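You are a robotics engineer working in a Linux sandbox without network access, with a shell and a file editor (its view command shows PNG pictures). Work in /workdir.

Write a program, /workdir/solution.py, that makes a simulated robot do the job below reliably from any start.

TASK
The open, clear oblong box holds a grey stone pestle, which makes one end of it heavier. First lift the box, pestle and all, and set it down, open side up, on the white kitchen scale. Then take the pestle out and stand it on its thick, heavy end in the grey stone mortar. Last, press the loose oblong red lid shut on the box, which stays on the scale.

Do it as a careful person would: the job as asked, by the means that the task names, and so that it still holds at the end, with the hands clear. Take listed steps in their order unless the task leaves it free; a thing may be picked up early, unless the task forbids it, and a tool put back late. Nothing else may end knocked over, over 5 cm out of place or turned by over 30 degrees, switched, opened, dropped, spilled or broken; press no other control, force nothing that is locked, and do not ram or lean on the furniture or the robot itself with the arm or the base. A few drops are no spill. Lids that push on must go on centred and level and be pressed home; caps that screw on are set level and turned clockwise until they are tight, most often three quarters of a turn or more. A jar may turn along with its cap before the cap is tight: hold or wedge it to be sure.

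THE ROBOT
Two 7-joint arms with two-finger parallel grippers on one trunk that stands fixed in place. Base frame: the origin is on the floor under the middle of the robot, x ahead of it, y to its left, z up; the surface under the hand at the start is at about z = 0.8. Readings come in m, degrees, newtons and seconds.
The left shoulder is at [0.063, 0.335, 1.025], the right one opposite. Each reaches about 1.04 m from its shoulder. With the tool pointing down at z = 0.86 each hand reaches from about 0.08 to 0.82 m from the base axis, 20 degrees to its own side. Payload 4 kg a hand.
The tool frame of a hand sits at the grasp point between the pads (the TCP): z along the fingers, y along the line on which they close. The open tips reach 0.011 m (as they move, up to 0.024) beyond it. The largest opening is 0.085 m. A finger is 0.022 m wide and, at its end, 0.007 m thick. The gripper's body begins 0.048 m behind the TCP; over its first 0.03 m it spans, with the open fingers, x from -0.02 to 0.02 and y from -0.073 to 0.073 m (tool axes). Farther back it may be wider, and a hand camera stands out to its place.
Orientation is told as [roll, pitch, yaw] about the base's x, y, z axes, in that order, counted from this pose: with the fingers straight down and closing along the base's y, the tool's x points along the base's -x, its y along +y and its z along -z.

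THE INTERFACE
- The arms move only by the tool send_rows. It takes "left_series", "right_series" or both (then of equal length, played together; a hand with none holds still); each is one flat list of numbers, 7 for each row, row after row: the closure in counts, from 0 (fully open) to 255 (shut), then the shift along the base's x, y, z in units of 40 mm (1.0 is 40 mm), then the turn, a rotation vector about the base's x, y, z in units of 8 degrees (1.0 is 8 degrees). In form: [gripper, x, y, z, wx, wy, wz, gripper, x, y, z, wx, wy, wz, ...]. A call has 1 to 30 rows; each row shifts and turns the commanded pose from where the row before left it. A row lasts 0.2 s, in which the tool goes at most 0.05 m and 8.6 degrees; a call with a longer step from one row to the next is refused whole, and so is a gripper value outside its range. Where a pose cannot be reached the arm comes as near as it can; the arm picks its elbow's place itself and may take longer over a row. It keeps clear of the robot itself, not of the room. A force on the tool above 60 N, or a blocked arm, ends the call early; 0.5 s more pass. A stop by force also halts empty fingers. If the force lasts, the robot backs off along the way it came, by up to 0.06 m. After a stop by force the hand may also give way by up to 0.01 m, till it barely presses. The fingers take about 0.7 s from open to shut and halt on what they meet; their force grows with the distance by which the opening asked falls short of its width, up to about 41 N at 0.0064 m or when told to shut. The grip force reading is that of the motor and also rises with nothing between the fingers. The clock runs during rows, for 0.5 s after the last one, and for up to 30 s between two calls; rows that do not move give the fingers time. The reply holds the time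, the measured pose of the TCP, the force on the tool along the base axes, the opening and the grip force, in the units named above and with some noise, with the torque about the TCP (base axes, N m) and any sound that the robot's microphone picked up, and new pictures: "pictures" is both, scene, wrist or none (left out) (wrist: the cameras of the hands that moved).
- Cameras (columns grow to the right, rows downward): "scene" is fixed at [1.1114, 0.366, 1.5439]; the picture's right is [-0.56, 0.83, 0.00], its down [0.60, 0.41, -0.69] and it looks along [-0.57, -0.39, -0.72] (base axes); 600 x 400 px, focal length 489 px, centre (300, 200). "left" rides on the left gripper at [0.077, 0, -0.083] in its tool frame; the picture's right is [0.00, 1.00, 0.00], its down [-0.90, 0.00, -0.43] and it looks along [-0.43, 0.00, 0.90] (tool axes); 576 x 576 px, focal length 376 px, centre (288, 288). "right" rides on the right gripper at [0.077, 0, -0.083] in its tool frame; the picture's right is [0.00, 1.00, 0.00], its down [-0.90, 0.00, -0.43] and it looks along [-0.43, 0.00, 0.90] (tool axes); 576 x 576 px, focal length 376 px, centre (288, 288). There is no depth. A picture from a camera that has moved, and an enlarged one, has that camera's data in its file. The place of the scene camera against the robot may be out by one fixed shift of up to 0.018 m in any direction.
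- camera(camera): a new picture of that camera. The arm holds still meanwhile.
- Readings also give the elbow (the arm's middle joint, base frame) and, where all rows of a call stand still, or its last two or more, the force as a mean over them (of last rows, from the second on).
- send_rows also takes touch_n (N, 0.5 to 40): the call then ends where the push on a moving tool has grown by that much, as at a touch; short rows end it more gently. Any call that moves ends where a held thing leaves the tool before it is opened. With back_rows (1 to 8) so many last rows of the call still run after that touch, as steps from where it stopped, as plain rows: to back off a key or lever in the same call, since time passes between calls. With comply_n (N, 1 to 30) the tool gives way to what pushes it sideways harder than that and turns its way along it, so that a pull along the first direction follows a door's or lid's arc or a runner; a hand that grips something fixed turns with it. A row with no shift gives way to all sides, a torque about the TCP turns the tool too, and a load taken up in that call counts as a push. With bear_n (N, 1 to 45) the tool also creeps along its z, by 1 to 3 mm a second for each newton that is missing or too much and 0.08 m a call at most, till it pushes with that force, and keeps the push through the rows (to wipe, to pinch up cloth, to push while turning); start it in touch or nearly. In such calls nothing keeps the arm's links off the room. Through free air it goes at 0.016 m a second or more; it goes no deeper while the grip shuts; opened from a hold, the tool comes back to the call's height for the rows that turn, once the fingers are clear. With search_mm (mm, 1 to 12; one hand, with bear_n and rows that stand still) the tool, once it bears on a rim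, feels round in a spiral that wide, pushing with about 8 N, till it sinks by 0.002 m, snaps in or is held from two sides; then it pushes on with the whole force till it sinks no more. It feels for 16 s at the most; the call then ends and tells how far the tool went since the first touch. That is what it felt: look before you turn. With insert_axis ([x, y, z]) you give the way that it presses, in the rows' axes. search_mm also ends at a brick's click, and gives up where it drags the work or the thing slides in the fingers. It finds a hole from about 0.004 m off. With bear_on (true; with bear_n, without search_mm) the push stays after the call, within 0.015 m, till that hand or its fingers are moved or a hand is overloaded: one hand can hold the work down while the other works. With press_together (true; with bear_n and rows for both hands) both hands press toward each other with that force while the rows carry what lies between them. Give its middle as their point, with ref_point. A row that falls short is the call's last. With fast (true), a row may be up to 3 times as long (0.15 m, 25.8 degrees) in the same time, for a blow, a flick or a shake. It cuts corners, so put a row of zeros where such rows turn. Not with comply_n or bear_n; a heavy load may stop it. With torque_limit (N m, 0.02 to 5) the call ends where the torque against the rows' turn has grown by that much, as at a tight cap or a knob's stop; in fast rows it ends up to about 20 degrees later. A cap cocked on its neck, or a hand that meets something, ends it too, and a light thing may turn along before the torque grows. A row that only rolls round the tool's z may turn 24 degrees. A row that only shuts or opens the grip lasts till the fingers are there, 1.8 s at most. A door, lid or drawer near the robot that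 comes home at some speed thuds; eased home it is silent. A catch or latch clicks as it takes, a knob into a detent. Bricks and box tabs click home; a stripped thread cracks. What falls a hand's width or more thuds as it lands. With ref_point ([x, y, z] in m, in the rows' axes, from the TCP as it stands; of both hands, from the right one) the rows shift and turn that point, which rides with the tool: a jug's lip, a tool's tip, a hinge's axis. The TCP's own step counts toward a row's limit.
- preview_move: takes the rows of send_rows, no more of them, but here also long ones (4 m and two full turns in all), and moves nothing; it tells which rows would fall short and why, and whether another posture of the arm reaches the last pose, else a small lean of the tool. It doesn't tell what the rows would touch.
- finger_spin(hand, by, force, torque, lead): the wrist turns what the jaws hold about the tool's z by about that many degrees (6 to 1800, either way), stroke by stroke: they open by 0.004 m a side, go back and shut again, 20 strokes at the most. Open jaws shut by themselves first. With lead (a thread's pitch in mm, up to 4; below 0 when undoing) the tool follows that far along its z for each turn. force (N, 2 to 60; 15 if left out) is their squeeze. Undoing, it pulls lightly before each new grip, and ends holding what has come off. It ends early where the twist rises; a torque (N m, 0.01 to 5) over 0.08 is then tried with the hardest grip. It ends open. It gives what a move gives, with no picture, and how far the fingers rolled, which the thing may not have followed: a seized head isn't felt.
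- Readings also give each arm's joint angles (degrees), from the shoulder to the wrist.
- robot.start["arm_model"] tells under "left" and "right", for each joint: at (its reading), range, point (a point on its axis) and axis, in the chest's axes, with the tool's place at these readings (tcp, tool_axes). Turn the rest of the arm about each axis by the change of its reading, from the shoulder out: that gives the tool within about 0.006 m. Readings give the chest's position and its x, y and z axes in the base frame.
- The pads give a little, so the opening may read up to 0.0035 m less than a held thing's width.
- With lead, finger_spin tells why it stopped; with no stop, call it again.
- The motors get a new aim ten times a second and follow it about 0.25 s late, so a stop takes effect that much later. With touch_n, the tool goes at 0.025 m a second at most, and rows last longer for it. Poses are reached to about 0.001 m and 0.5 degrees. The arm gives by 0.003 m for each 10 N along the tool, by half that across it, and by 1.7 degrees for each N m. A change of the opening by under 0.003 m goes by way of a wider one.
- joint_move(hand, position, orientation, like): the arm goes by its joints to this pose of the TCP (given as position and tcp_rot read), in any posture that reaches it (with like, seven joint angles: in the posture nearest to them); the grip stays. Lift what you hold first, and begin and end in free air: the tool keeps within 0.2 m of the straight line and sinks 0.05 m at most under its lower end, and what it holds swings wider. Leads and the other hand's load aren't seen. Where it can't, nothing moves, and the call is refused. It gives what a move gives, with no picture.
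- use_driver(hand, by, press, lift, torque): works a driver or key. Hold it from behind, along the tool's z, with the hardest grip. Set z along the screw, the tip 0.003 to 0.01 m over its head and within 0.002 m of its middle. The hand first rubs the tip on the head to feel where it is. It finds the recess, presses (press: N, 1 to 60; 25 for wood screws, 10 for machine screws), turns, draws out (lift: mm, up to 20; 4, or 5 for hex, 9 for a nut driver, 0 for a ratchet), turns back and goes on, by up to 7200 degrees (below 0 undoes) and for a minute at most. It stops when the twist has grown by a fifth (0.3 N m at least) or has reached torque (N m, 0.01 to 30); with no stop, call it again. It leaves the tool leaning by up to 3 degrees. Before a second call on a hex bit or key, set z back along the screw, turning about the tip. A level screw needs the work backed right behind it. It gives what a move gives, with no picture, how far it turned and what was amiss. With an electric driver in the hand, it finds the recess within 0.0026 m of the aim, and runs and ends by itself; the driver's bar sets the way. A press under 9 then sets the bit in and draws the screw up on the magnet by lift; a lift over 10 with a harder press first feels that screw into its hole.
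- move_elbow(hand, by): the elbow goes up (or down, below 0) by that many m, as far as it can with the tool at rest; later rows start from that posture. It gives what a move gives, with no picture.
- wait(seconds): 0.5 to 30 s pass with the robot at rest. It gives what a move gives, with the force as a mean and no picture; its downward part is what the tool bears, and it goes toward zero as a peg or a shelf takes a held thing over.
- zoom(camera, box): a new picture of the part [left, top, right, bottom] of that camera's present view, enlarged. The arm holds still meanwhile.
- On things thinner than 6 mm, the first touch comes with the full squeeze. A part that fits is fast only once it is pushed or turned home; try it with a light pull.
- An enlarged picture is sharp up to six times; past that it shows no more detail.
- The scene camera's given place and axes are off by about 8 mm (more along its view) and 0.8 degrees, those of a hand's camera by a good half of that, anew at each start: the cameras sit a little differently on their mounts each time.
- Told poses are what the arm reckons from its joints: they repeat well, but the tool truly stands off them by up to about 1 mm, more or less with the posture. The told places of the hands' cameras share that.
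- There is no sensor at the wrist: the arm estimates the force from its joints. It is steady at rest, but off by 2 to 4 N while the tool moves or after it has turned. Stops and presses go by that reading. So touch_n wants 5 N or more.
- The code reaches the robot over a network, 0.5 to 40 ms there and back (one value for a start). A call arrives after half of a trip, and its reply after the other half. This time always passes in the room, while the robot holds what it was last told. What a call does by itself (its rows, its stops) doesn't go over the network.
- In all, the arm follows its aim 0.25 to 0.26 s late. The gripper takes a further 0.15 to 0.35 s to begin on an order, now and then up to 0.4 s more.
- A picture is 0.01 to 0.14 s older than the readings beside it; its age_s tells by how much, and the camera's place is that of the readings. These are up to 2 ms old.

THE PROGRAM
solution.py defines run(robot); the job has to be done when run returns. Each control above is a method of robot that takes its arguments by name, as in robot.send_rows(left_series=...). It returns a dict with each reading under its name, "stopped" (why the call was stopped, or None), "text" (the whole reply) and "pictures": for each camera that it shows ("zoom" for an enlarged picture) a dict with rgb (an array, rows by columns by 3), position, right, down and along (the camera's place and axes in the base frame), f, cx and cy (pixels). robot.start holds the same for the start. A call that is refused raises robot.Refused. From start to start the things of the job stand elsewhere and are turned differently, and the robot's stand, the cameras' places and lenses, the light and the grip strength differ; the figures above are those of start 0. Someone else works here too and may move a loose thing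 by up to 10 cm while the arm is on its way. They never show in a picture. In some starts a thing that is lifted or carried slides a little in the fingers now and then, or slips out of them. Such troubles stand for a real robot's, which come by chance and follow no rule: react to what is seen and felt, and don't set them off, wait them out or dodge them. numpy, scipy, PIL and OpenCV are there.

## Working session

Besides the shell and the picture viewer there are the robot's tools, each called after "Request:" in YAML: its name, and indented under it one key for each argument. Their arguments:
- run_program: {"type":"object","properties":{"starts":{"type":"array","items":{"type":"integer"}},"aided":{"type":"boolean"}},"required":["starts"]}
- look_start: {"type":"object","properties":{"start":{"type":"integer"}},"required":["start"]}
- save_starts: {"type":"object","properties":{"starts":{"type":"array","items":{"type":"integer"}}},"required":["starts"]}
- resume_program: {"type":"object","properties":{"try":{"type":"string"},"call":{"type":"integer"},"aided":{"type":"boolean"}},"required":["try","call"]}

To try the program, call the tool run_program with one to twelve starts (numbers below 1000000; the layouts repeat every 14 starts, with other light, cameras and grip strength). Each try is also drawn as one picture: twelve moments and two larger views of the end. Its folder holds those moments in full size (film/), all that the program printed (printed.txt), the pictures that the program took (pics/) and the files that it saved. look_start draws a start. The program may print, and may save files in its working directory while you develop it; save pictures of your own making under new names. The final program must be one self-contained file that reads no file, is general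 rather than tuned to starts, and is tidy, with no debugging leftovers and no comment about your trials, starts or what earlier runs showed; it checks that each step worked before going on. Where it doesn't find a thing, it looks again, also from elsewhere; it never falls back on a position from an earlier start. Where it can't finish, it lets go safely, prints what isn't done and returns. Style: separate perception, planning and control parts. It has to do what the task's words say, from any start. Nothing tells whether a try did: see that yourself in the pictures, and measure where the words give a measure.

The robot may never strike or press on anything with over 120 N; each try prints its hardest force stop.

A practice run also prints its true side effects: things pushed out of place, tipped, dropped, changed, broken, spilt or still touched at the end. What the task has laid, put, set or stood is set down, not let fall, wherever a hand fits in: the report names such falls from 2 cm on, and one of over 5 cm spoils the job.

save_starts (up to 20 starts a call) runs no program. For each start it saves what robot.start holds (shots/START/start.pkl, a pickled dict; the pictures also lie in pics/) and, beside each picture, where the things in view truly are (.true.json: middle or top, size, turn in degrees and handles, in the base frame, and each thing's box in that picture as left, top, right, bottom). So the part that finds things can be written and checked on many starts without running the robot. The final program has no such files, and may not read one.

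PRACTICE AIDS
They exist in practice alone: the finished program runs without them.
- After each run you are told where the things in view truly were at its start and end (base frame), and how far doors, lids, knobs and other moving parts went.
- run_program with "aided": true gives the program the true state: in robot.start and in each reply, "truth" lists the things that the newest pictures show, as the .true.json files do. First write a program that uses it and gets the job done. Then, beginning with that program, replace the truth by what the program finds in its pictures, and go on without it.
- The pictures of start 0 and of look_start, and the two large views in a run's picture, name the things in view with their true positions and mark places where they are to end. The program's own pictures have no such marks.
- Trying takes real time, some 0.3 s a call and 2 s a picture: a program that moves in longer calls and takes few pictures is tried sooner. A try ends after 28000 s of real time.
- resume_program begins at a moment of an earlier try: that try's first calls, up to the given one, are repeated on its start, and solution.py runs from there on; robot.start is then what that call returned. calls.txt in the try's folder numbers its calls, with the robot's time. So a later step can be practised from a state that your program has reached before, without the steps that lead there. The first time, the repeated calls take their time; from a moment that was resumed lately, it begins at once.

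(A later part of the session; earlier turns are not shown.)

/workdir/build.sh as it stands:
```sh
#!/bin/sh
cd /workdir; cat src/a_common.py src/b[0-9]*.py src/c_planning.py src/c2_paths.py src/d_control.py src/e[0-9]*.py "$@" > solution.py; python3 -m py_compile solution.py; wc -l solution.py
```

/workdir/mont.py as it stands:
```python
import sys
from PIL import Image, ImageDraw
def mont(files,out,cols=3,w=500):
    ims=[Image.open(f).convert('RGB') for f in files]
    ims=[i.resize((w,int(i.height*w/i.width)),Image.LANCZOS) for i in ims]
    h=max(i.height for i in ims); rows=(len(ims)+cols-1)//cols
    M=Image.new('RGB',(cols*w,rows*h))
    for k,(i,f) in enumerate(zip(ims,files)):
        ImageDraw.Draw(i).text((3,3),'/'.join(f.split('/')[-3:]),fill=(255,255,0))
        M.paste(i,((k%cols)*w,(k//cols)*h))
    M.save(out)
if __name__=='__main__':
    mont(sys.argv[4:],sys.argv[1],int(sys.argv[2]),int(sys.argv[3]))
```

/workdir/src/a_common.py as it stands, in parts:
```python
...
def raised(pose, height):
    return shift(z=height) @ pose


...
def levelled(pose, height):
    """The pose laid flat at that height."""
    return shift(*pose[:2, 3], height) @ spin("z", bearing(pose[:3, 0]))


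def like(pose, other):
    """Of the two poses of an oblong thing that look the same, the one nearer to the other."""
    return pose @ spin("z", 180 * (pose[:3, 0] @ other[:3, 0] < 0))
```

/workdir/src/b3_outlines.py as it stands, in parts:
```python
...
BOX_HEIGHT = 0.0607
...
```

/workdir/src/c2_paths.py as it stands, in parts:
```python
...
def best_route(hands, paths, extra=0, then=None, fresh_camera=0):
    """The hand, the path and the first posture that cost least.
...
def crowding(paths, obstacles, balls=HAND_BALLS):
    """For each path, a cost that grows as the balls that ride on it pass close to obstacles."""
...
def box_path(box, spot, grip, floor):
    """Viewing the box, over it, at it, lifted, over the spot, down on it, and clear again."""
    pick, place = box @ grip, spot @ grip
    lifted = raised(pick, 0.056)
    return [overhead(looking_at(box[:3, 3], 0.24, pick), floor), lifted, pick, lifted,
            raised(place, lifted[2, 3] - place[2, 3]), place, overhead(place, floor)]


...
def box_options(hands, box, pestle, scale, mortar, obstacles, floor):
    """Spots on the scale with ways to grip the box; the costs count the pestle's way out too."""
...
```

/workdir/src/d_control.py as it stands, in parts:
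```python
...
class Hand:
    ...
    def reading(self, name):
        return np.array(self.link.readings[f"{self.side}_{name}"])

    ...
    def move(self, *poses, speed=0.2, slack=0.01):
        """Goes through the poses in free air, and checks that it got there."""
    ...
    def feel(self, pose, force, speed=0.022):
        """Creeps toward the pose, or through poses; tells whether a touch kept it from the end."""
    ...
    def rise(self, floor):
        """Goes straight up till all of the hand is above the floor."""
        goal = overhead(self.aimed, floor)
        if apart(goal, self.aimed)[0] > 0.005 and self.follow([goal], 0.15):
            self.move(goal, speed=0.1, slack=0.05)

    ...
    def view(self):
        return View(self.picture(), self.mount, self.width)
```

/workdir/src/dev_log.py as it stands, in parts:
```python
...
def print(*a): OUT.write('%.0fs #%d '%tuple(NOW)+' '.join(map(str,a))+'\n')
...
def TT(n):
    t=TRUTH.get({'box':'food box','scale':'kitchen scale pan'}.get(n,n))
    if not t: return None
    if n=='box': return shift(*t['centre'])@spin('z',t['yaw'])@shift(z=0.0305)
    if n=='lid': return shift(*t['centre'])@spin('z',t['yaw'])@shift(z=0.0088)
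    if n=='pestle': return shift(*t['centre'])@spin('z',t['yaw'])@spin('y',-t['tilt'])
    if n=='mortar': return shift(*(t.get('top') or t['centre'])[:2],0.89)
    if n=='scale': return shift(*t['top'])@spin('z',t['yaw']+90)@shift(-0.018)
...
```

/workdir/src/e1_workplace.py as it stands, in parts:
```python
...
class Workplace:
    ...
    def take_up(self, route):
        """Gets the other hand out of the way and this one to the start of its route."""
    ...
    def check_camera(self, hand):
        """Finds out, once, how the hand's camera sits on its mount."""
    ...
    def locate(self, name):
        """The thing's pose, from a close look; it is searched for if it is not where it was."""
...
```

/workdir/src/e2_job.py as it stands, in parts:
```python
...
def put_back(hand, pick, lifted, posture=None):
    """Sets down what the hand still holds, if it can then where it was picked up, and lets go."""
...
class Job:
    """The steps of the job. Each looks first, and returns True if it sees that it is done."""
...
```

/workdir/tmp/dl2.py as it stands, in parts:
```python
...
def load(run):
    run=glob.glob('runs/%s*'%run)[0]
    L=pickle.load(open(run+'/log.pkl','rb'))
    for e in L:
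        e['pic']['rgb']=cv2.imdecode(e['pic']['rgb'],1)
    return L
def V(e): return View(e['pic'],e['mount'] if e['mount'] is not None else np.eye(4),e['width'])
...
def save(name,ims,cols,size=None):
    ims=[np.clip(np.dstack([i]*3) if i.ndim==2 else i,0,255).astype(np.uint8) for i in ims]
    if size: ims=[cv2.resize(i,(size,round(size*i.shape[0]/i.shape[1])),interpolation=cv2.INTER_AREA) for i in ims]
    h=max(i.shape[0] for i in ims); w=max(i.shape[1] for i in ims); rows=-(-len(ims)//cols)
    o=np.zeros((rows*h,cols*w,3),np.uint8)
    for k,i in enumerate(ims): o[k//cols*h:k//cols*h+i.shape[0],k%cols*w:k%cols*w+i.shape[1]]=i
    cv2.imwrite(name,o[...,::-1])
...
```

Request:
resume_program:
  try: "051_start315"
  call: 68
  aided: true

```text
start 315: the program ran to its end; ended at 114 s after 4 calls; force stops 0; side effects: food box tipped; scale was pushed out of place; food box is still touched; picture: runs/052_start315/film.png
truly, at the start (base frame, m): food box middle [0.717, 0.225, 0.83], turned -139.0 degrees; kitchen scale pan top [0.593, 0.016, 0.818], turned -135.0 degrees; pestle middle [0.717, 0.224, 0.843], turned -130.0 degrees; mortar top [0.977, 0.023, 0.824], turned 165.0 degrees; tongs middle [0.417, -0.114, 0.815], turned -43.0 degrees; kitchen scale tare button middle [0.48, 0.05, 0.819], slid to -0.0 (shut 0.0, open 0.002); soup spoon middle [0.605, -0.194, 0.809], turned -131.0 degrees; kitchen scale middle [0.58, 0.028, 0.809], turned -135.0 degrees; bean tub lid middle [0.781, -0.166, 0.897], turned -135.0 degrees; steel mixing bowl middle [0.693, -0.339, 0.845], turned -135.0 degrees; bean tub middle [0.781, -0.166, 0.85], turned -135.0 degrees
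truly, at the end (base frame, m): food box middle [0.605, 0.041, 0.895], turned -70.0 degrees; kitchen scale pan top [0.567, -0.028, 0.818], turned -134.0 degrees; pestle middle [0.602, 0.028, 0.897], turned -78.0 degrees; mortar top [0.977, 0.023, 0.824], turned 165.0 degrees; kitchen scale middle [0.554, -0.016, 0.809], turned -134.0 degrees; kitchen scale tare button middle [0.454, 0.004, 0.819], slid to -0.0 (shut 0.0, open 0.002); tongs middle [0.417, -0.114, 0.815], turned -43.0 degrees; soup spoon middle [0.605, -0.194, 0.809], turned -131.0 degrees; bean tub lid middle [0.781, -0.166, 0.897], turned -135.0 degrees; lid middle [0.827, 0.092, 0.818], turned -135.0 degrees; bean tub middle [0.781, -0.166, 0.85], turned -135.0 degrees; steel mixing bowl middle [0.693, -0.339, 0.845], turned -135.0 degrees; mortar middle [0.977, 0.023, 0.845], turned 165.0 degrees; starch tub lid middle [0.898, -0.262, 0.897], turned -135.0 degrees; starch tub middle [0.898, -0.262, 0.85], turned -135.0 degrees
truly, parts that move: kitchen scale tare button slides from 0 (shut) to 2 (open) mm: -0 at the start, -0 to -0 on the way, -0 at the end; top island drawer unit drawer slides from 0 (shut) to 475 (open) mm: 0 at the start, 0 to 0 on the way, 0 at the end; second island drawer unit drawer slides from 0 (shut) to 475 (open) mm: 0 at the start, 0 to 0 on the way, 0 at the end
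time: 112.6
left_position: [0.5528, 0.0165, 0.9172]
left_tcp_rot: [0.9, 0.2, -104.8]
left_wrist_force: [1.1, 2.6, 5.1]
left_moment: [0.15, -0.19, -0.1]
left_grip_width: 0.0075
left_grip_force: 33.6
left_joint angles: [37.2, 42.5, 9.1, 67.9, -6.1, 69.2, -103.5]
left_elbow: [0.2901, 0.162, 1.3342]
right_position: [0.2611, -0.505, 1.1549]
right_tcp_rot: [0.0, -0.2, -89.9]
right_wrist_force: [-0.7, 0.6, 1.1]
right_moment: [-0.58, -0.01, -0.08]
right_grip_width: 0.0853
right_grip_force: 0.0
right_joint angles: [-38.8, -6.6, 2.0, 92.7, 0.4, 93.8, 130.9]
right_elbow: [0.0189, -0.304, 1.443]
left joints allow a turn about the tool's z of: [320.0, -90.0]
chest position: [-0.0003, -0.0001, 1.0248]
chest axes: [[1.0, 0.0, 0.0001], [0.0, 1.0, 0.0], [-0.0001, 0.0, 1.0]]
food box [0.606, 0.041, 0.895] -70.0 80
pestle [0.602, 0.028, 0.897] -78.0 62
kitchen scale [0.554, -0.016, 0.809] -134.0 0
time: 113.8
left_position: [0.5526, 0.0163, 0.9172]
left_tcp_rot: [1.0, 0.2, -104.8]
left_wrist_force: [0.1, 2.6, 5.9]
left_mean force: [0.7, 2.65, 5.75]
left_moment: [0.09, -0.32, -0.1]
left_grip_width: 0.0075
left_grip_force: 34.1
left_joint angles: [37.2, 42.5, 9.1, 67.9, -6.1, 69.2, -103.5]
left_elbow: [0.2901, 0.162, 1.3342]
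right_position: [0.2611, -0.505, 1.1549]
right_tcp_rot: [0.0, -0.2, -89.9]
right_wrist_force: [-0.5, 0.2, 0.7]
right_mean force: [-0.8, 0.34, 0.94]
right_moment: [-0.55, 0.0, -0.1]
right_grip_width: 0.0853
right_grip_force: 0.0
right_joint angles: [-38.8, -6.6, 2.0, 92.6, 0.4, 93.8, 130.9]
right_elbow: [0.0189, -0.304, 1.443]
chest position: [-0.0003, -0.0001, 1.024
```

Request:
resume_program:
  try: "051_start315"
  call: 69
  aided: true

```text
start 315: the program ran to its end; ended at 115 s after 4 calls; force stops 0; side effects: food box tipped; scale was pushed out of place; food box is still touched; picture: runs/053_start315/film.png
truly, at the start (base frame, m): food box middle [0.717, 0.225, 0.83], turned -139.0 degrees; kitchen scale pan top [0.593, 0.016, 0.818], turned -135.0 degrees; pestle middle [0.717, 0.224, 0.843], turned -130.0 degrees; mortar top [0.977, 0.023, 0.824], turned 165.0 degrees; tongs middle [0.417, -0.114, 0.815], turned -43.0 degrees; kitchen scale tare button middle [0.48, 0.05, 0.819], slid to -0.0 (shut 0.0, open 0.002); soup spoon middle [0.605, -0.194, 0.809], turned -131.0 degrees; kitchen scale middle [0.58, 0.028, 0.809], turned -135.0 degrees; bean tub lid middle [0.781, -0.166, 0.897], turned -135.0 degrees; steel mixing bowl middle [0.693, -0.339, 0.845], turned -135.0 degrees; bean tub middle [0.781, -0.166, 0.85], turned -135.0 degrees
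truly, at the end (base frame, m): food box middle [0.605, 0.038, 0.895], turned -96.0 degrees; kitchen scale pan top [0.567, -0.028, 0.818], turned -134.0 degrees; pestle middle [0.601, 0.025, 0.896], turned -88.0 degrees; mortar top [0.977, 0.023, 0.824], turned 165.0 degrees; kitchen scale middle [0.554, -0.016, 0.809], turned -134.0 degrees; kitchen scale tare button middle [0.454, 0.004, 0.819], slid to -0.0 (shut 0.0, open 0.002); tongs middle [0.417, -0.114, 0.815], turned -43.0 degrees; soup spoon middle [0.605, -0.194, 0.809], turned -131.0 degrees; bean tub lid middle [0.781, -0.166, 0.897], turned -135.0 degrees; lid middle [0.827, 0.092, 0.818], turned -135.0 degrees; bean tub middle [0.781, -0.166, 0.85], turned -135.0 degrees; steel mixing bowl middle [0.693, -0.339, 0.845], turned -135.0 degrees; mortar middle [0.977, 0.023, 0.845], turned 165.0 degrees; starch tub lid middle [0.898, -0.262, 0.897], turned -135.0 degrees; starch tub middle [0.898, -0.262, 0.85], turned -135.0 degrees
truly, parts that move: kitchen scale tare button slides from 0 (shut) to 2 (open) mm: -0 at the start, -0 to -0 on the way, -0 at the end
time: 114.0
left_position: [0.5514, 0.015, 0.9196]
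left_tcp_rot: [1.0, 0.0, -104.8]
left_wrist_force: [-3.2, -1.3, 2.1]
left_moment: [-0.05, -0.5, 0.01]
left_grip_width: 0.0073
left_grip_force: 33.6
left_joint angles: [37.3, 42.3, 9.2, 68.0, -6.3, 69.3, -103.5]
left_elbow: [0.2891, 0.163, 1.3362]
right_position: [0.2611, -0.5051, 1.1549]
right_tcp_rot: [0.0, -0.2, -89.9]
right_wrist_force: [0.6, -0.7, 0.5]
right_moment: [-0.4, 0.17, -0.18]
right_grip_width: 0.0853
right_grip_force: 0.0
right_joint angles: [-38.8, -6.6, 2.0, 92.6, 0.4, 93.8, 130.9]
right_elbow: [0.0189, -0.304, 1.443]
left joints allow a turn about the tool's z of: [310.0, -90.0]
chest position: [-0.0003, -0.0001, 1.0248]
chest axes: [[1.0, 0.0, 0.0001], [0.0, 1.0, 0.0], [-0.0001, 0.0, 1.0]]
stopped in row 4 (left hand): the force on the tool changed by as much as was asked; the commanded pose now lies on the row's line, 
food box [0.605, 0.038, 0.895] -93.0 80
pestle [0.601, 0.025, 0.896] -87.0 62
kitchen scale [0.554, -0.016, 0.809] -134.0 0
time: 115.2
left_position: [0.5518, 0.0154, 0.9199]
left_tcp_rot: [0.4, 0.0, -105.3]
left_wrist_force: [-1.5, -1.1, 1.9]
left_mean force: [-1.74, -0.93, 2.13]
left_moment: [0.09, -0.57, 0.1]
left_grip_width: 0.0073
left_grip_force: 34.5
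left_joint angles: [37.0, 42.6, 8.9, 67.1, -6.3, 70.3, -102.9]
left_elbow: [0.2921, 0.162, 1.3342]
right_position: [0.2612, -0.505, 1.1549]
right_tcp_rot: [0.0, -0.2, -89.9]
right_wrist_force: [0.1, -1.8, 0.4]
right_mean force: [0.4, -1.29, 0.39]
right_moment: [-0.21, 0.07, -0.11]
right_grip_width: 0.0853
right_grip_force: 0.1
right_joint angles: [-38.8, -6.6, 2.0, 92.6, 0.4, 93.8, 130.9]
right_elbow: [0.0189, -0.304, 1.443]
chest position: [-0.0002, -0.0001,
```

Request:
resume_program:
  try: "051_start315"
  call: 67
  aided: true

```text
start 315: the program ran to its end; ended at 111 s after 4 calls; force stops 0; side effects: food box is still touched; picture: runs/054_start315/film.png
truly, at the start (base frame, m): food box middle [0.717, 0.225, 0.83], turned -139.0 degrees; kitchen scale pan top [0.593, 0.016, 0.818], turned -135.0 degrees; pestle middle [0.717, 0.224, 0.843], turned -130.0 degrees; mortar top [0.977, 0.023, 0.824], turned 165.0 degrees; tongs middle [0.417, -0.114, 0.815], turned -43.0 degrees; kitchen scale tare button middle [0.48, 0.05, 0.819], slid to -0.0 (shut 0.0, open 0.002); soup spoon middle [0.605, -0.194, 0.809], turned -131.0 degrees; kitchen scale middle [0.58, 0.028, 0.809], turned -135.0 degrees; bean tub lid middle [0.781, -0.166, 0.897], turned -135.0 degrees; steel mixing bowl middle [0.693, -0.339, 0.845], turned -135.0 degrees; bean tub middle [0.781, -0.166, 0.85], turned -135.0 degrees
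truly, at the end (base frame, m): food box middle [0.706, 0.237, 0.844], turned -139.0 degrees; kitchen scale pan top [0.593, 0.016, 0.818], turned -135.0 degrees; pestle middle [0.709, 0.231, 0.855], turned -122.0 degrees; mortar top [0.977, 0.023, 0.824], turned 165.0 degrees; leaf shred middle [0.8, 0.381, 0.801]; leaf shred middle [0.795, 0.389, 0.801]; lid middle [0.827, 0.092, 0.818], turned -135.0 degrees; kitchen scale middle [0.58, 0.028, 0.809], turned -135.0 degrees; glass paste bowl middle [0.959, 0.292, 0.832], turned -135.0 degrees; kitchen scale tare button middle [0.48, 0.05, 0.819], slid to -0.0 (shut 0.0, open 0.002); mortar middle [0.977, 0.023, 0.845], turned 165.0 degrees; bean tub lid middle [0.781, -0.166, 0.897], turned -135.0 degrees; bean tub middle [0.781, -0.166, 0.85], turned -135.0 degrees; oval platter middle [1.005, 0.526, 0.818], turned -151.0 degrees
truly, parts that move: kitchen scale tare button slides from 0 (shut) to 2 (open) mm: -0 at the start, -0 to -0 on the way, -0 at the end; top island drawer unit drawer slides from 0 (shut) to 475 (open) mm: 0 at the start, 0 to 0 on the way, 0 at the end; second island drawer unit drawer slides from 0 (shut) to 475 (open) mm: 0 at the start, 0 to 0 on the way, 0 at the end
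time: 110.1
left_position: [0.6833, 0.2498, 0.9097]
left_tcp_rot: [-0.3, 0.1, -139.3]
left_wrist_force: [-0.7, 1.7, -4.0]
left_moment: [-0.14, 0.0, -0.13]
left_grip_width: 0.0085
left_grip_force: 33.6
left_joint angles: [7.6, 50.3, 0.5, 53.3, -0.2, 76.5, -47.9]
left_elbow: [0.3821, 0.293, 1.2932]
right_position: [0.2613, -0.505, 1.1549]
right_tcp_rot: [0.0, -0.2, -89.9]
right_wrist_force: [-1.0, 0.2, -1.1]
right_moment: [-0.54, -0.09, -0.04]
right_grip_width: 0.0853
right_grip_force: 0.0
right_joint angles: [-38.8, -6.6, 2.0, 92.6, 0.4, 93.8, 130.9]
right_elbow: [0.0189, -0.304, 1.443]
left joints allow a turn about the tool's z of: [250.0, -140.0]
chest position: [-0.0001, -0.0001, 1.0248]
chest axes: [[1.0, 0.0, -0.0001], [0.0, 1.0, 0.0], [0.0001, 0.0, 1.0]]
food box [0.705, 0.237, 0.844] -139.0 27
pestle [0.709, 0.231, 0.855] -122.0 32
kitchen scale [0.58, 0.028, 0.809] -135.0 0
time: 111.3
left_position: [0.6835, 0.2499, 0.91]
left_tcp_rot: [-0.3, 0.1, -139.3]
left_wrist_force: [-0.7, 2.2, -3.3]
left_mean force: [-0.64, 2.36, -3.73]
left_moment: [-0.15, -0.06, -0.19]
left_grip_width: 0.0085
left_grip_force: 34.1
left_joint angles: [7.5, 50.3, 0.5, 53.3, -0.2, 76.5, -47.8]
left_elbow: [0.3821, 0.293, 1.2932]
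right_position: [0.2613, -0.505, 1.1549]
right_tcp_rot: [0.0, -0.2, -89.9]
right_wrist_force: [-1.1, 0.3, -0.8]
right_mean force: [-1.07, 0.33, -1.05]
right_moment: [-0.57, -0.13, -0.02]
right_grip_width: 0.0853
right_grip_force: 0.0
right_joint angles: [-38.8, -6.6, 2.0, 92.6, 0.4, 93.8, 130.9]
right_elbow: [0.0189, -0.304, 1.443]
chest position: [-0.0001, -0.0
```

```bash
cd /workdir && ls runs/054_start315/pics runs/052_start315/pics && python3 mont.py tmp/m.png 2 640 runs/054_start315/pics/*_left.png runs/054_start315/pics/*zoom*.png runs/052_start315/pics/*zoom*.png
```

```text
runs/052_start315/pics:
083_scene.json
083_scene.png
084_left.json
084_left.png
085_zoom.json
085_zoom.png

runs/054_start315/pics:
082_scene.json
082_scene.png
083_left.json
083_left.png
084_zoom.json
084_zoom.png
```

View /workdir/tmp/m.png

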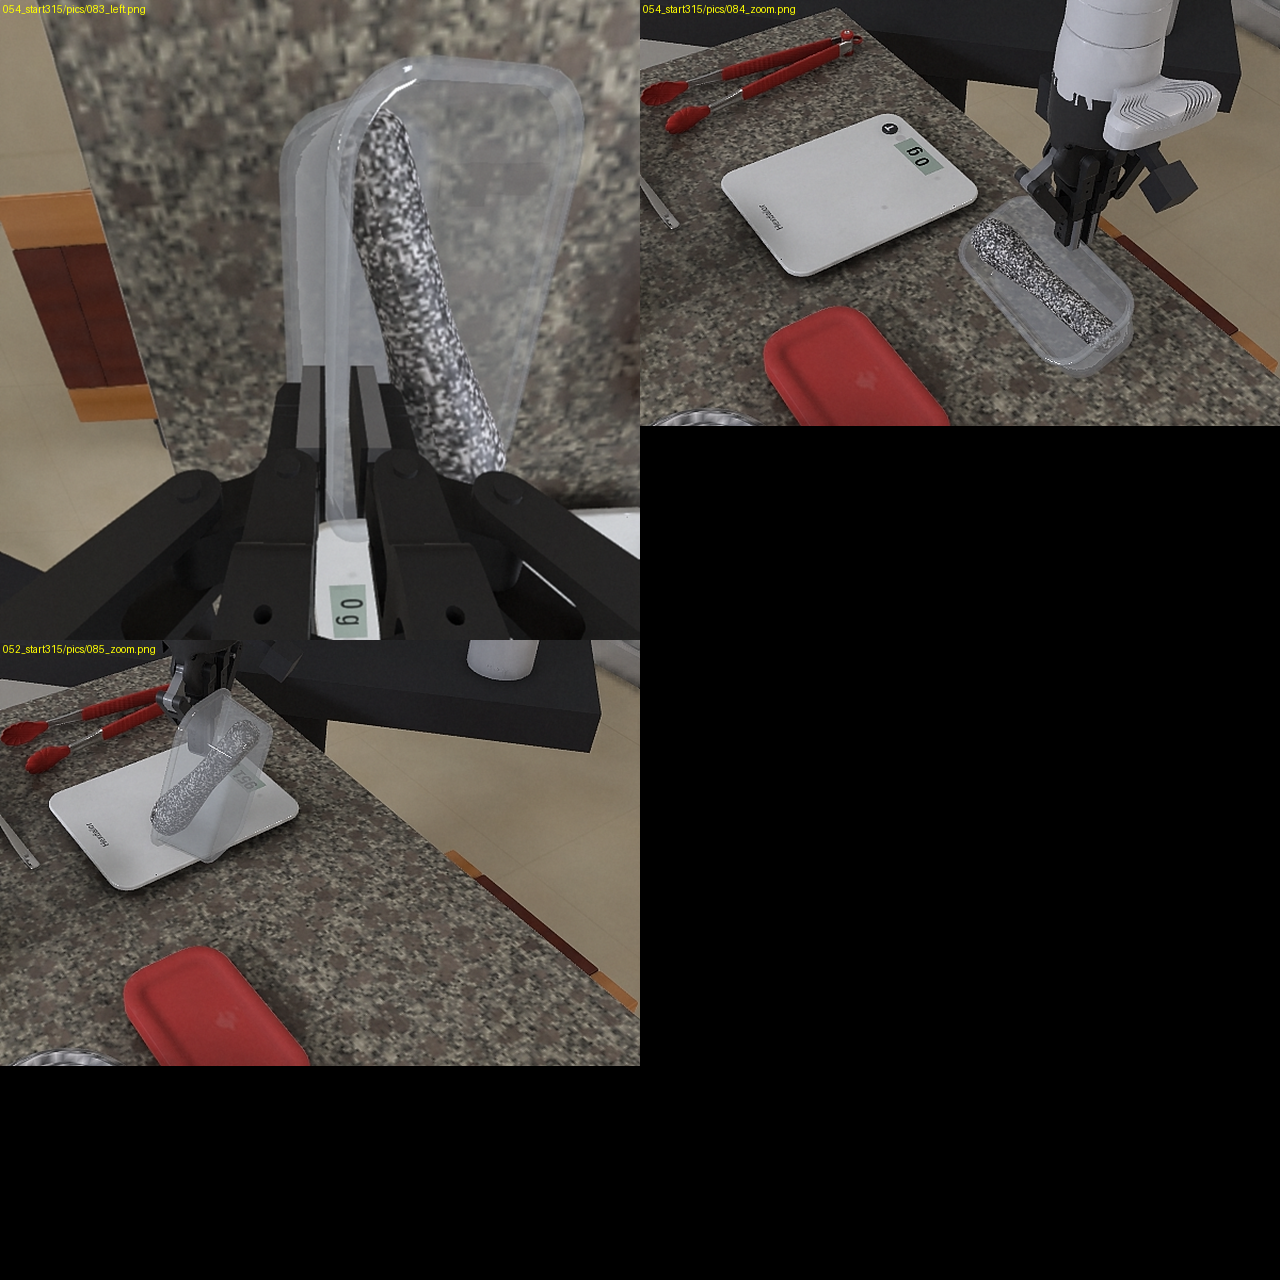

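Request:
resume_program:
  try: "051_start315"
  call: 66
  aided: true

```text
start 315: the program ran to its end; ended at 110 s after 4 calls; force stops 0; side effects: food box is still touched; picture: runs/055_start315/film.png
truly, at the start (base frame, m): food box middle [0.717, 0.225, 0.83], turned -139.0 degrees; kitchen scale pan top [0.593, 0.016, 0.818], turned -135.0 degrees; pestle middle [0.717, 0.224, 0.843], turned -130.0 degrees; mortar top [0.977, 0.023, 0.824], turned 165.0 degrees; tongs middle [0.417, -0.114, 0.815], turned -43.0 degrees; kitchen scale tare button middle [0.48, 0.05, 0.819], slid to -0.0 (shut 0.0, open 0.002); soup spoon middle [0.605, -0.194, 0.809], turned -131.0 degrees; kitchen scale middle [0.58, 0.028, 0.809], turned -135.0 degrees; bean tub lid middle [0.781, -0.166, 0.897], turned -135.0 degrees; steel mixing bowl middle [0.693, -0.339, 0.845], turned -135.0 degrees; bean tub middle [0.781, -0.166, 0.85], turned -135.0 degrees
truly, at the end (base frame, m): food box middle [0.718, 0.224, 0.833], turned -139.0 degrees; kitchen scale pan top [0.593, 0.016, 0.818], turned -135.0 degrees; pestle middle [0.719, 0.222, 0.846], turned -129.0 degrees; mortar top [0.977, 0.023, 0.824], turned 165.0 degrees; leaf shred middle [0.8, 0.381, 0.801]; leaf shred middle [0.795, 0.389, 0.801]; lid middle [0.827, 0.092, 0.818], turned -135.0 degrees; kitchen scale middle [0.58, 0.028, 0.809], turned -135.0 degrees; glass paste bowl middle [0.959, 0.292, 0.832], turned -135.0 degrees; kitchen scale tare button middle [0.48, 0.05, 0.819], slid to -0.0 (shut 0.0, open 0.002); mortar middle [0.977, 0.023, 0.845], turned 165.0 degrees; oval platter middle [1.005, 0.526, 0.818], turned -151.0 degrees; bean tub middle [0.781, -0.166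, 0.85], turned -135.0 degrees; bean tub lid middle [0.781, -0.166, 0.897], turned -135.0 degrees; tongs middle [0.417, -0.114, 0.815], turned -43.0 degrees
truly, parts that move: kitchen scale tare button slides from 0 (shut) to 2 (open) mm: -0 at the start, -0 to -0 on the way, -0 at the end; top island drawer unit drawer slides from 0 (shut) to 475 (open) mm: 0 at the start, 0 to 0 on the way, 0 at the end; second island drawer unit drawer slides from 0 (shut) to 475 (open) mm: 0 at the start, 0 to 0 on the way, 0 at the end
time: 108.6
left_position: [0.6853, 0.2475, 0.8593]
left_tcp_rot: [1.3, 0.2, -139.4]
left_wrist_force: [-1.1, -1.3, 4.8]
left_mean force: [-1.58, -0.2, 2.66]
left_moment: [-0.57, -0.52, -0.16]
left_grip_width: 0.0073
left_grip_force: 34.3
left_joint angles: [7.0, 52.1, -0.2, 59.2, -0.6, 67.5, -47.5]
left_elbow: [0.3902, 0.2952, 1.283]
right_position: [0.2608, -0.5053, 1.1551]
right_tcp_rot: [0.0, -0.2, -89.9]
right_wrist_force: [-1.9, -0.1, -0.5]
right_mean force: [-2.28, 0.16, 0.17]
right_moment: [-0.49, -0.2, -0.08]
right_grip_width: 0.0853
right_grip_force: 0.1
right_joint angles: [-38.8, -6.6, 2.0, 92.6, 0.4, 93.8, 130.9]
right_elbow: [0.0188, -0.304, 1.443]
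left joints allow a turn about the tool's z of: [250.0, -150.0]
chest position: [-0.0004, -0.0002, 1.0248]
chest axes: [[1.0, 0.0, 0.0002], [0.0, 1.0, 0.0001], [-0.0002, -0.0001, 1.0]]
food box [0.718, 0.224, 0.833] -139.0 4
pestle [0.719, 0.222, 0.846] -129.0 19
kitchen scale [0.58, 0.028, 0.809] -135.0 0
time: 109.8
left_position: [0.6854, 0.2478, 0.8593]
left_tcp_rot: [1.3, 0.2, -139.5]
left_wrist_force: [-0.8, -0.8, 4.8]
left_mean force: [-0.81, -1.36, 4.5]
left_moment: [-0.55, -0.46, -0.2]
left_grip_width: 0.0073
left_grip_force: 34.5
left_joint angles: [6.9, 52.2, -0.2, 59.2, -0.5, 67.5, -47.4]
left_elbow: [0.3908, 0.2951, 1.2831]
right_position: [0.2609, -0.5053, 1.1551]
right_tcp_rot: [0.0, -0.2, -89.9]
right_wrist_force: [-1.8, 0.1, -0.6]
right_mean force: [-1.85, 0.09, -0.33]
right_moment: [-0.53, -0.2, -0.06]
right_grip_width: 0.0853
right_grip_force: 0.1
right_joint angles: [-38.8, -6.6, 2.0, 92.6, 0.4, 93.8, 130.9]
right_elbow: [0.0188, -0.304, 1.443]
chest position: [-0.0003, -0.
```

```bash
cd /workdir
cat src/b4_rim.py; cat tmp/dl2.py; cat tmp/ed.py
```

```text
def rim_stretches(count=28, samples=16):
    """Points along the box's rim in stretches of equal length, and their outward normals."""
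    closed = np.vstack([RIM, RIM[:1]])
    way = np.r_[0, np.cumsum(np.linalg.norm(np.diff(closed, axis=0), axis=1))]
    even = np.linspace(0, way[-1], count * samples, endpoint=False)
    points = np.transpose([np.interp(even, way, axis) for axis in closed.T])
    normals = unit(np.cross(np.roll(points, -2, axis=0) - np.roll(points, 2, axis=0), [0, 0, 1]))
    return points.reshape(count, samples, 3), normals.reshape(count, samples, 3)


def backdrop(view, scale):
    """Per pixel: 1 before the counter, -1 before the scale, 0 at its edge and at the fingers."""
    inside = np.zeros(view.clear.shape, np.uint8)
    cv2.fillConvexPoly(inside, cv2.convexHull(np.int32(view.project(apply(scale, SCALE)))), 1)
    edge = cv2.morphologyEx(inside, cv2.MORPH_GRADIENT, np.ones((7, 7)))
    return (1.0 - 2 * inside) * (view.clear & (edge == 0))


def rough_rims(views, centre, reach, scale):
    """The few best matches for a clear box, which lightens the counter and darkens the scale."""
    grid = level_grid(centre, reach + 0.1, 0.001)
    inward = 0
    for view in views:
        slopes = np.dstack(np.gradient(blurred(view.sample(view.grey, grid), 1)))
        steepness = np.linalg.norm(slopes, axis=2)
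        norm = np.hypot(0.5 * steepness, blurred(steepness, 3) + 0.3)
        inward += slopes * (view.sample(backdrop(view, scale), grid) / norm)[..., None]
    points, normals = (part.reshape(-1, 3) for part in rim_stretches())
    guesses = []
    for turn in (spin("z", yaw) for yaw in range(0, 180, 2)):
        rows, columns = np.round(apply(turn, points)[:, :2].T / 0.001).astype(int) + 100
        pattern = np.zeros((201, 201, 2), np.float32)
        pattern[rows, columns] = -apply(turn, normals)[:, :2]
        score = cv2.matchTemplate(np.float32(inward), pattern, cv2.TM_CCORR)
        row, column = np.unravel_index(score.argmax(), score.shape)
        guesses.append((score.max(), shift(*grid[row + 100, column + 100]) @ turn))
    return [pose for _, pose in sorted(guesses, key=lambda guess: -guess[0])[:6]]


def rim_evidence(view, probes, scale):
    """How much each probe looks like the rim's edge: a step on the counter, a line on the scale."""
    profile = np.median(view.sample(view.grey, probes), axis=1)
    sign = np.trunc(1.2 * view.sample(backdrop(view, scale), probes).mean(1))
    step = -ndimage.gaussian_filter1d(profile, 2, axis=1, order=1) * (sign > 0)
    smooth = ndimage.gaussian_filter1d(profile, 1, axis=1)
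    line = np.roll(ndimage.black_tophat(smooth, (1, 17)), 3, axis=1) * (sign < 0)
    return (step / (abs(step).max(1, keepdims=True) + 1)
            + line / (line.max(1, keepdims=True) + 1.5)), abs(sign)


def fit_rim(views, pose, scale):
    """Moves a level pose of the rim onto the edges nearby; gives how well they agree, and it."""
    points, normals = rim_stretches()
    levers = np.dstack([normals[..., :2], np.cross(points, normals)[..., 2] / 0.06]).mean(1)
    offsets = np.arange(-50, 51) * 0.0002
    for step in (0.0006, 0.0002, 0.00005):
        probes = apply(pose, points[:, :, None] + offsets[:, None] * normals[:, :, None])
        evidence, seen = np.mean([rim_evidence(view, probes, scale) for view in views], axis=0)
        moves = (np.indices((25, 25, 17)).reshape(3, -1).T - [12, 12, 8]) * step
        support = sum(np.interp(moves @ lever, offsets, row)
                      for lever, row in zip(levers, evidence))
        x, y, turn = moves[support.argmax()]
        pose = pose @ twist([x, y, 0, 0, 0, turn / 0.06])
    return support.max() / max(seen[:, 50].sum(), 0.7 * len(points)), pose


def find_box(views, hint, reach, scale):
    """The pose of the box, on the counter or on the scale, within reach of the hint, or None."""
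    rim = scale[2, 3] + BOX_HEIGHT
    guesses = [hint] + rough_rims(views, np.r_[hint[:2, 3], rim - SCALE_HEIGHT], reach, scale)
    if level_gap(hint, scale) < reach + 0.08:
        guesses += rough_rims(views, np.r_[scale[:2, 3], rim], 0.08, scale)
    fits = [fit_rim(views, guess, scale) for guess in guesses]
    agreement, pose = max(fits, key=lambda fit: fit[0])
    return pose if agreement > 0.38 else None
import pickle,glob,time,sys,os
import numpy as np
np.set_printoptions(linewidth=200,precision=4,suppress=True)
for f in ['src/a_common.py']+sorted(glob.glob('src/b[0-9]*.py'))+['src/c_planning.py','src/c2_paths.py']: exec(compile(open(f).read(),f,'exec'))
def load(run):
    run=glob.glob('runs/%s*'%run)[0]
    L=pickle.load(open(run+'/log.pkl','rb'))
    for e in L:
        e['pic']['rgb']=cv2.imdecode(e['pic']['rgb'],1)
    return L
def V(e): return View(e['pic'],e['mount'] if e['mount'] is not None else np.eye(4),e['width'])
def pair(L,n):
    i=[k for k,e in enumerate(L) if e['n']==n][0]
    return [V(L[i-1]),V(L[i])],L[i]
def TT(e,n):
    t=e['truth'].get({'box':'food box','scale':'kitchen scale pan'}.get(n,n))
    if not t: return None
    if n=='box': return shift(*t['centre'])@spin('z',t['yaw'])@shift(z=0.0305)
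    if n=='lid': return shift(*t['centre'])@spin('z',t['yaw'])@shift(z=0.0088)
    if n=='pestle': return shift(*t['centre'])@spin('z',t['yaw'])@spin('y',-t['tilt'])
    if n=='mortar': return shift(*(t.get('top') or t['centre'])[:2],0.89)
    if n=='scale': return shift(*t['top'])@spin('z',t['yaw']+90)@shift(-0.018)
def save(name,ims,cols,size=None):
    ims=[np.clip(np.dstack([i]*3) if i.ndim==2 else i,0,255).astype(np.uint8) for i in ims]
    if size: ims=[cv2.resize(i,(size,round(size*i.shape[0]/i.shape[1])),interpolation=cv2.INTER_AREA) for i in ims]
    h=max(i.shape[0] for i in ims); w=max(i.shape[1] for i in ims); rows=-(-len(ims)//cols)
    o=np.zeros((rows*h,cols*w,3),np.uint8)
    for k,i in enumerate(ims): o[k//cols*h:k//cols*h+i.shape[0],k%cols*w:k%cols*w+i.shape[1]]=i
    cv2.imwrite(name,o[...,::-1])
def dots(v,P,col=(0,255,0),im=None):
    im=v.rgb.copy() if im is None else im
    for x,y in v.project(P[:,:3]):
        if 0<=x<im.shape[1]-0.5 and 0<=y<im.shape[0]-0.5: im[int(round(y)),int(round(x))]=col
    return im
import os; os.chdir('/workdir')
def edit(f,*pairs):
    s=open(f).read()
    for a,b in pairs:
        assert s.count(a)==1,(f,a,s.count(a))
        s=s.replace(a,b)
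    open(f,'w').write(s)
def cut(f,a,b,new):
    s=open(f).read(); i=s.index(a); j=s.index(b,i) if b else len(s); open(f,'w').write(s[:i]+new+s[j:])
```

```bash
cd /workdir && cat > src/dev_t.py <<'EOF'


class Enough(Exception): pass
def carry_box(self, box, pestle):
    place = self.place
    scale = place.locate("scale")
    obstacles = place.obstacles("mortar")
    options, costs = box_options(place.hands, box, pestle, scale, self.things["mortar"], obstacles, place.floor)
    paths = [box_path(box, spot, grip, place.floor) for spot, grip in options]
    route = best_route(place.hands, paths, costs + crowding(paths, obstacles))
    place.check_camera(route.hand)
    hand = place.take_up(route)
    spot, grip = options[route.index]
    station = hand.aimed
    for s in (0, 8, 14, 18, 22, 25):
        hand.move(station)
        hand.grip(0.085)
        hand.view()
        seen = like(levelled(TT('box'), place.counter + BOX_HEIGHT), box)
        pick, lifted, over, down = box_path(seen, spot, grip, place.floor)[2:6]
        hand.grip(0.022)
        hand.move(lifted)
        hand.feel(raised(pick, s / 1000), 8)
        hand.grip(0)
        firm = hand.width
        hand.view(); LOG[-1].update(tag='firm', s=s, grip=grip, scale=scale, seen=seen)
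        try:
            hand.move(lifted, speed=0.1)
        except Trouble as t: print(t)
        w = hand.width
        hand.view(); LOG[-1].update(tag='lifted', s=s, grip=grip, scale=scale, seen=seen)
        b = TRUTH['food box']
        print('EXP', s, 'firm', firm, 'lifted', w, hand.width, 'box z', b['centre'][2], 'tilt', b['tilt'], 'force', hand.reading('grip_force'))
        put_back(hand, raised(pick, s / 1000), lifted)
        hand.rise(place.floor)
    raise Enough
Job.carry_box = carry_box
EOF
./build.sh src/dev_log.py src/dev_t.py
```

```text
1696 solution.py
```

Request:
run_program:
  starts: [314,316,319,311]
  aided: true

```text
start 314: the program ran to its end; ended at 258 s after 177 calls; force stops 0; side effects: none; picture: runs/056_start314/film.png
truly, at the start (base frame, m): food box middle [0.682, 0.19, 0.83], turned -139.0 degrees; kitchen scale pan top [0.557, -0.02, 0.818], turned -135.0 degrees; pestle middle [0.682, 0.188, 0.843], turned -130.0 degrees; tongs middle [0.382, -0.149, 0.815], turned -43.0 degrees; kitchen scale tare button middle [0.445, 0.015, 0.819], slid to -0.0 (shut 0.0, open 0.002); kitchen scale middle [0.544, -0.007, 0.809], turned -135.0 degrees; soup spoon middle [0.569, -0.23, 0.809], turned -131.0 degrees; bean tub lid middle [0.746, -0.201, 0.897], turned -135.0 degrees; leaf shred middle [0.759, 0.354, 0.801]; bean tub middle [0.746, -0.201, 0.85], turned -135.0 degrees; leaf shred middle [0.765, 0.345, 0.801]; steel mixing bowl middle [0.658, -0.375, 0.845], turned -135.0 degrees
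truly, at the end (base frame, m): food box middle [0.678, 0.197, 0.83], turned -137.0 degrees; kitchen scale pan top [0.557, -0.02, 0.818], turned -135.0 degrees; pestle middle [0.677, 0.196, 0.843], turned -128.0 degrees; lid middle [0.792, 0.057, 0.818], turned -135.0 degrees; kitchen scale middle [0.544, -0.007, 0.809], turned -135.0 degrees; kitchen scale tare button middle [0.445, 0.015, 0.819], slid to -0.0 (shut 0.0, open 0.002); bean tub lid middle [0.746, -0.201, 0.897], turned -135.0 degrees
truly, parts that move: kitchen scale tare button slides from 0 (shut) to 2 (open) mm: -0 at the start, -0 to -0 on the way, -0 at the end
CRASH
<run_path>.Enough

start 316: the program ran to its end; ended at 234 s after 162 calls; force stops 0; side effects: none; picture: runs/056_start316/film.png
truly, at the start (base frame, m): food box middle [0.682, 0.26, 0.83], turned -139.0 degrees; kitchen scale pan top [0.557, 0.051, 0.818], turned -135.0 degrees; pestle middle [0.682, 0.259, 0.843], turned -130.0 degrees; mortar top [0.993, -0.139, 0.824], turned 175.0 degrees; tongs middle [0.382, -0.078, 0.815], turned -43.0 degrees; kitchen scale tare button middle [0.445, 0.086, 0.819], slid to -0.0 (shut 0.0, open 0.002); kitchen scale middle [0.544, 0.064, 0.809], turned -135.0 degrees; soup spoon middle [0.569, -0.159, 0.809], turned -131.0 degrees; bean tub lid middle [0.746, -0.131, 0.897], turned -135.0 degrees; bean tub middle [0.746, -0.131, 0.85], turned -135.0 degrees; steel mixing bowl middle [0.658, -0.304, 0.845], turned -135.0 degrees
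truly, at the end (base frame, m): food box middle [0.678, 0.268, 0.83], turned -138.0 degrees; kitchen scale pan top [0.557, 0.051, 0.818], turned -135.0 degrees; pestle middle [0.678, 0.266, 0.843], turned -128.0 degrees; mortar top [0.993, -0.139, 0.824], turned 175.0 degrees; lid middle [0.792, 0.127, 0.818], turned -135.0 degrees; kitchen scale middle [0.544, 0.064, 0.809], turned -135.0 degrees; glass paste bowl middle [0.923, 0.328, 0.832], turned -135.0 degrees; kitchen scale tare button middle [0.445, 0.086, 0.819], slid to -0.0 (shut 0.0, open 0.002); bean paste lump middle [0.943, 0.347, 0.811]; bean paste lump middle [0.955, 0.311, 0.812]; untied leaf parcel middle [0.987, 0.474, 0.811]
truly, parts that move: kitchen scale tare button slides from 0 (shut) to 2 (open) mm: -0 at the start, -0 to -0 on the way, -0 at the end
CRASH
<run_path>.Enough

start 319: the program ran to its end; ended at 223 s after 161 calls; force stops 0; side effects: none; picture: runs/056_start319/film.png
truly, at the start (base frame, m): food box middle [0.398, 0.616, 0.83], turned -94.0 degrees; kitchen scale pan top [0.458, 0.38, 0.818], turned -90.0 degrees; pestle middle [0.399, 0.615, 0.843], turned -85.0 degrees; tongs middle [0.426, 0.165, 0.815], turned 2.0 degrees; lid middle [0.57, 0.6, 0.818], turned -90.0 degrees; kitchen scale middle [0.44, 0.38, 0.809], turned -90.0 degrees; bean tub lid middle [0.72, 0.385, 0.897], turned -90.0 degrees; glass paste bowl middle [0.521, 0.834, 0.832], turned -90.0 degrees; leaf shred middle [0.347, 0.785, 0.801]; kitchen scale tare button middle [0.354, 0.325, 0.819], slid to -0.0 (shut 0.0, open 0.002); leaf shred middle [0.337, 0.787, 0.801]; soup spoon middle [0.615, 0.24, 0.809], turned -86.0 degrees; bean paste lump middle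 [0.556, 0.845, 0.812]; bean tub middle [0.72, 0.385, 0.85], turned -90.0 degrees; bean paste lump middle [0.522, 0.862, 0.811]; mortar middle [0.838, 0.596, 0.845], turned 176.0 degrees
truly, at the end (base frame, m): food box middle [0.387, 0.619, 0.83], turned -92.0 degrees; kitchen scale pan top [0.458, 0.38, 0.818], turned -90.0 degrees; pestle middle [0.388, 0.618, 0.843], turned -82.0 degrees; lid middle [0.57, 0.6, 0.818], turned -90.0 degrees; kitchen scale middle [0.44, 0.38, 0.809], turned -90.0 degrees; glass paste bowl middle [0.521, 0.834, 0.832], turned -90.0 degrees; kitchen scale tare button middle [0.354, 0.325, 0.819], slid to -0.0 (shut 0.0, open 0.002); bean paste lump middle [0.522, 0.862, 0.811]; untied leaf parcel middle [0.463, 0.983, 0.811]
truly, parts that move: kitchen scale tare button slides from 0 (shut) to 2 (open) mm: -0 at the start, -0 to -0 on the way, -0 at the end
CRASH
<run_path>.Enough

start 311: the program ran to its end; ended at 297 s after 196 calls; force stops 0; side effects: none; picture: runs/056_start311/film.png
truly, at the start (base frame, m): food box middle [0.682, 0.261, 0.83], turned -139.0 degrees; kitchen scale pan top [0.557, 0.051, 0.818], turned -135.0 degrees; pestle middle [0.682, 0.259, 0.843], turned -130.0 degrees; mortar top [0.978, -0.125, 0.824], turned 61.0 degrees; tongs middle [0.382, -0.078, 0.815], turned -43.0 degrees; kitchen scale tare button middle [0.445, 0.086, 0.819], slid to -0.0 (shut 0.0, open 0.002); soup spoon middle [0.569, -0.159, 0.809], turned -131.0 degrees; kitchen scale middle [0.544, 0.064, 0.809], turned -135.0 degrees; bean tub lid middle [0.746, -0.131, 0.897], turned -135.0 degrees; bean tub middle [0.746, -0.131, 0.85], turned -135.0 degrees; steel mixing bowl middle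 [0.658, -0.304, 0.845], turned -135.0 degrees
truly, at the end (base frame, m): food box middle [0.682, 0.258, 0.83], turned -137.0 degrees; kitchen scale pan top [0.557, 0.051, 0.818], turned -135.0 degrees; pestle middle [0.682, 0.256, 0.843], turned -127.0 degrees; mortar top [0.978, -0.125, 0.824], turned 61.0 degrees; lid middle [0.792, 0.127, 0.818], turned -135.0 degrees; kitchen scale middle [0.544, 0.064, 0.809], turned -135.0 degrees; glass paste bowl middle [0.923, 0.328, 0.832], turned -135.0 degrees; kitchen scale tare button middle [0.445, 0.086, 0.819], slid to -0.0 (shut 0.0, open 0.002); bean paste lump middle [0.943, 0.347, 0.811]; bean tub lid middle [0.746, -0.131, 0.897], turned -135.0 degrees; untied leaf parcel middle [0.987, 0.474, 0.811]
truly, parts that move: kitchen scale tare button slides from 0 (shut) to 2 (open) mm: -0 at the start, -0 to -0 on the way, -0 at the end
CRASH
<run_path>.Enough
```

```bash
cd /workdir; for d in runs/056*; do echo $d; grep 'EXP\|stop\|left the' $d/out.txt | cut -c1-130; done
cat > tmp/h1.py <<'EOF'
exec(open('tmp/dl2.py').read())
ims=[]
for r in ('056_start314','056_start319'):
    L=[e for e in load(r) if e.get('tag')=='lifted']
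    ims+=[V(e).rgb for e in L]
save('tmp/m.png',ims,6,270)
EOF
python3 tmp/h1.py
```

```text
runs/056_start311
194s #113 EXP 0 firm 0.0079 lifted 0.0072 0.0072 box z 0.881 tilt 8 force 20.0
197s #114    stop send_rows row 14 (left hand): the force on the tool changed by as much as was asked; the commanded 
214s #129 EXP 8 firm 0.0083 lifted 0.0072 0.0072 box z 0.872 tilt 9 force 19.5
217s #130    stop send_rows row 12 (left hand): the force on the tool changed by as much as was asked; the commanded 
234s #145 EXP 14 firm 0.0079 lifted 0.0072 0.0072 box z 0.866 tilt 8 force 19.7
237s #146    stop send_rows row 11 (left hand): the force on the tool changed by as much as was asked; the commanded 
253s #161 EXP 18 firm 0.0079 lifted 0.0076 0.0076 box z 0.862 tilt 9 force 20.0
273s #177 EXP 22 firm 0.0076 lifted 0.0076 0.0076 box z 0.857 tilt 10 force 20.3
292s #193 EXP 25 firm 0.0072 lifted 0.0079 0.0083 box z 0.843 tilt 27 force 19.8
294s #194    stop send_rows row 9 (left hand): the force on the tool changed by as much as was asked; the commanded p
runs/056_start314
152s #94 EXP 0 firm 0.007 lifted 0.0067 0.0067 box z 0.882 tilt 7 force 32.3
155s #95    stop send_rows row 14 (left hand): the force on the tool changed by as much as was asked; the commanded 
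173s #110 EXP 8 firm 0.0081 lifted 0.007 0.007 box z 0.873 tilt 8 force 33.0
176s #111    stop send_rows row 12 (left hand): the force on the tool changed by as much as was asked; the commanded 
194s #126 EXP 14 firm 0.0081 lifted 0.007 0.007 box z 0.867 tilt 8 force 33.0
196s #127    stop send_rows row 11 (left hand): the force on the tool changed by as much as was asked; the commanded 
213s #142 EXP 18 firm 0.0081 lifted 0.0078 0.0078 box z 0.863 tilt 8 force 32.5
216s #143    stop send_rows row 10 (left hand): the force on the tool changed by as much as was asked; the commanded 
232s #158 EXP 22 firm 0.0078 lifted 0.0078 0.0078 box z 0.859 tilt 7 force 33.1
252s #174 EXP 25 firm 0.0078 lifted 0.0078 0.0078 box z 0.858 tilt 4 force 33.1
runs/056_start316
126s #79 EXP 0 firm 0.008 lifted 0.0068 0.0068 box z 0.882 tilt 7 force 23.2
130s #80    stop send_rows row 14 (left hand): the force on the tool changed by as much as was asked; the commanded 
148s #95 EXP 8 firm 0.0084 lifted 0.0072 0.0072 box z 0.873 tilt 8 force 23.0
151s #96    stop send_rows row 12 (left hand): the force on the tool changed by as much as was asked; the commanded 
168s #111 EXP 14 firm 0.008 lifted 0.0072 0.0072 box z 0.866 tilt 8 force 22.5
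171s #112    stop send_rows row 11 (left hand): the force on the tool changed by as much as was asked; the commanded 
188s #127 EXP 18 firm 0.008 lifted 0.0076 0.0076 box z 0.863 tilt 8 force 23.1
208s #143 EXP 22 firm 0.0076 lifted 0.0076 0.0076 box z 0.858 tilt 8 force 23.0
228s #159 EXP 25 firm 0.0072 lifted 0.0076 0.0076 box z 0.853 tilt 11 force 22.7
runs/056_start319
118s #78 EXP 0 firm 0.008 lifted 0.0069 0.0069 box z 0.882 tilt 7 force 25.6
121s #79    stop send_rows row 14 (left hand): the force on the tool changed by as much as was asked; the commanded 
139s #94 EXP 8 firm 0.0084 lifted 0.0071 0.0071 box z 0.873 tilt 7 force 25.7
142s #95    stop send_rows row 12 (left hand): the force on the tool changed by as much as was asked; the commanded 
159s #110 EXP 14 firm 0.008 lifted 0.0071 0.0071 box z 0.867 tilt 8 force 25.8
162s #111    stop send_rows row 11 (left hand): the force on the tool changed by as much as was asked; the commanded 
178s #126 EXP 18 firm 0.008 lifted 0.0076 0.0076 box z 0.862 tilt 9 force 25.7
198s #142 EXP 22 firm 0.0076 lifted 0.0076 0.0076 box z 0.858 tilt 9 force 25.4
217s #158 EXP 25 firm 0.0071 lifted 0.0076 0.0076 box z 0.853 tilt 10 force 26.2
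```

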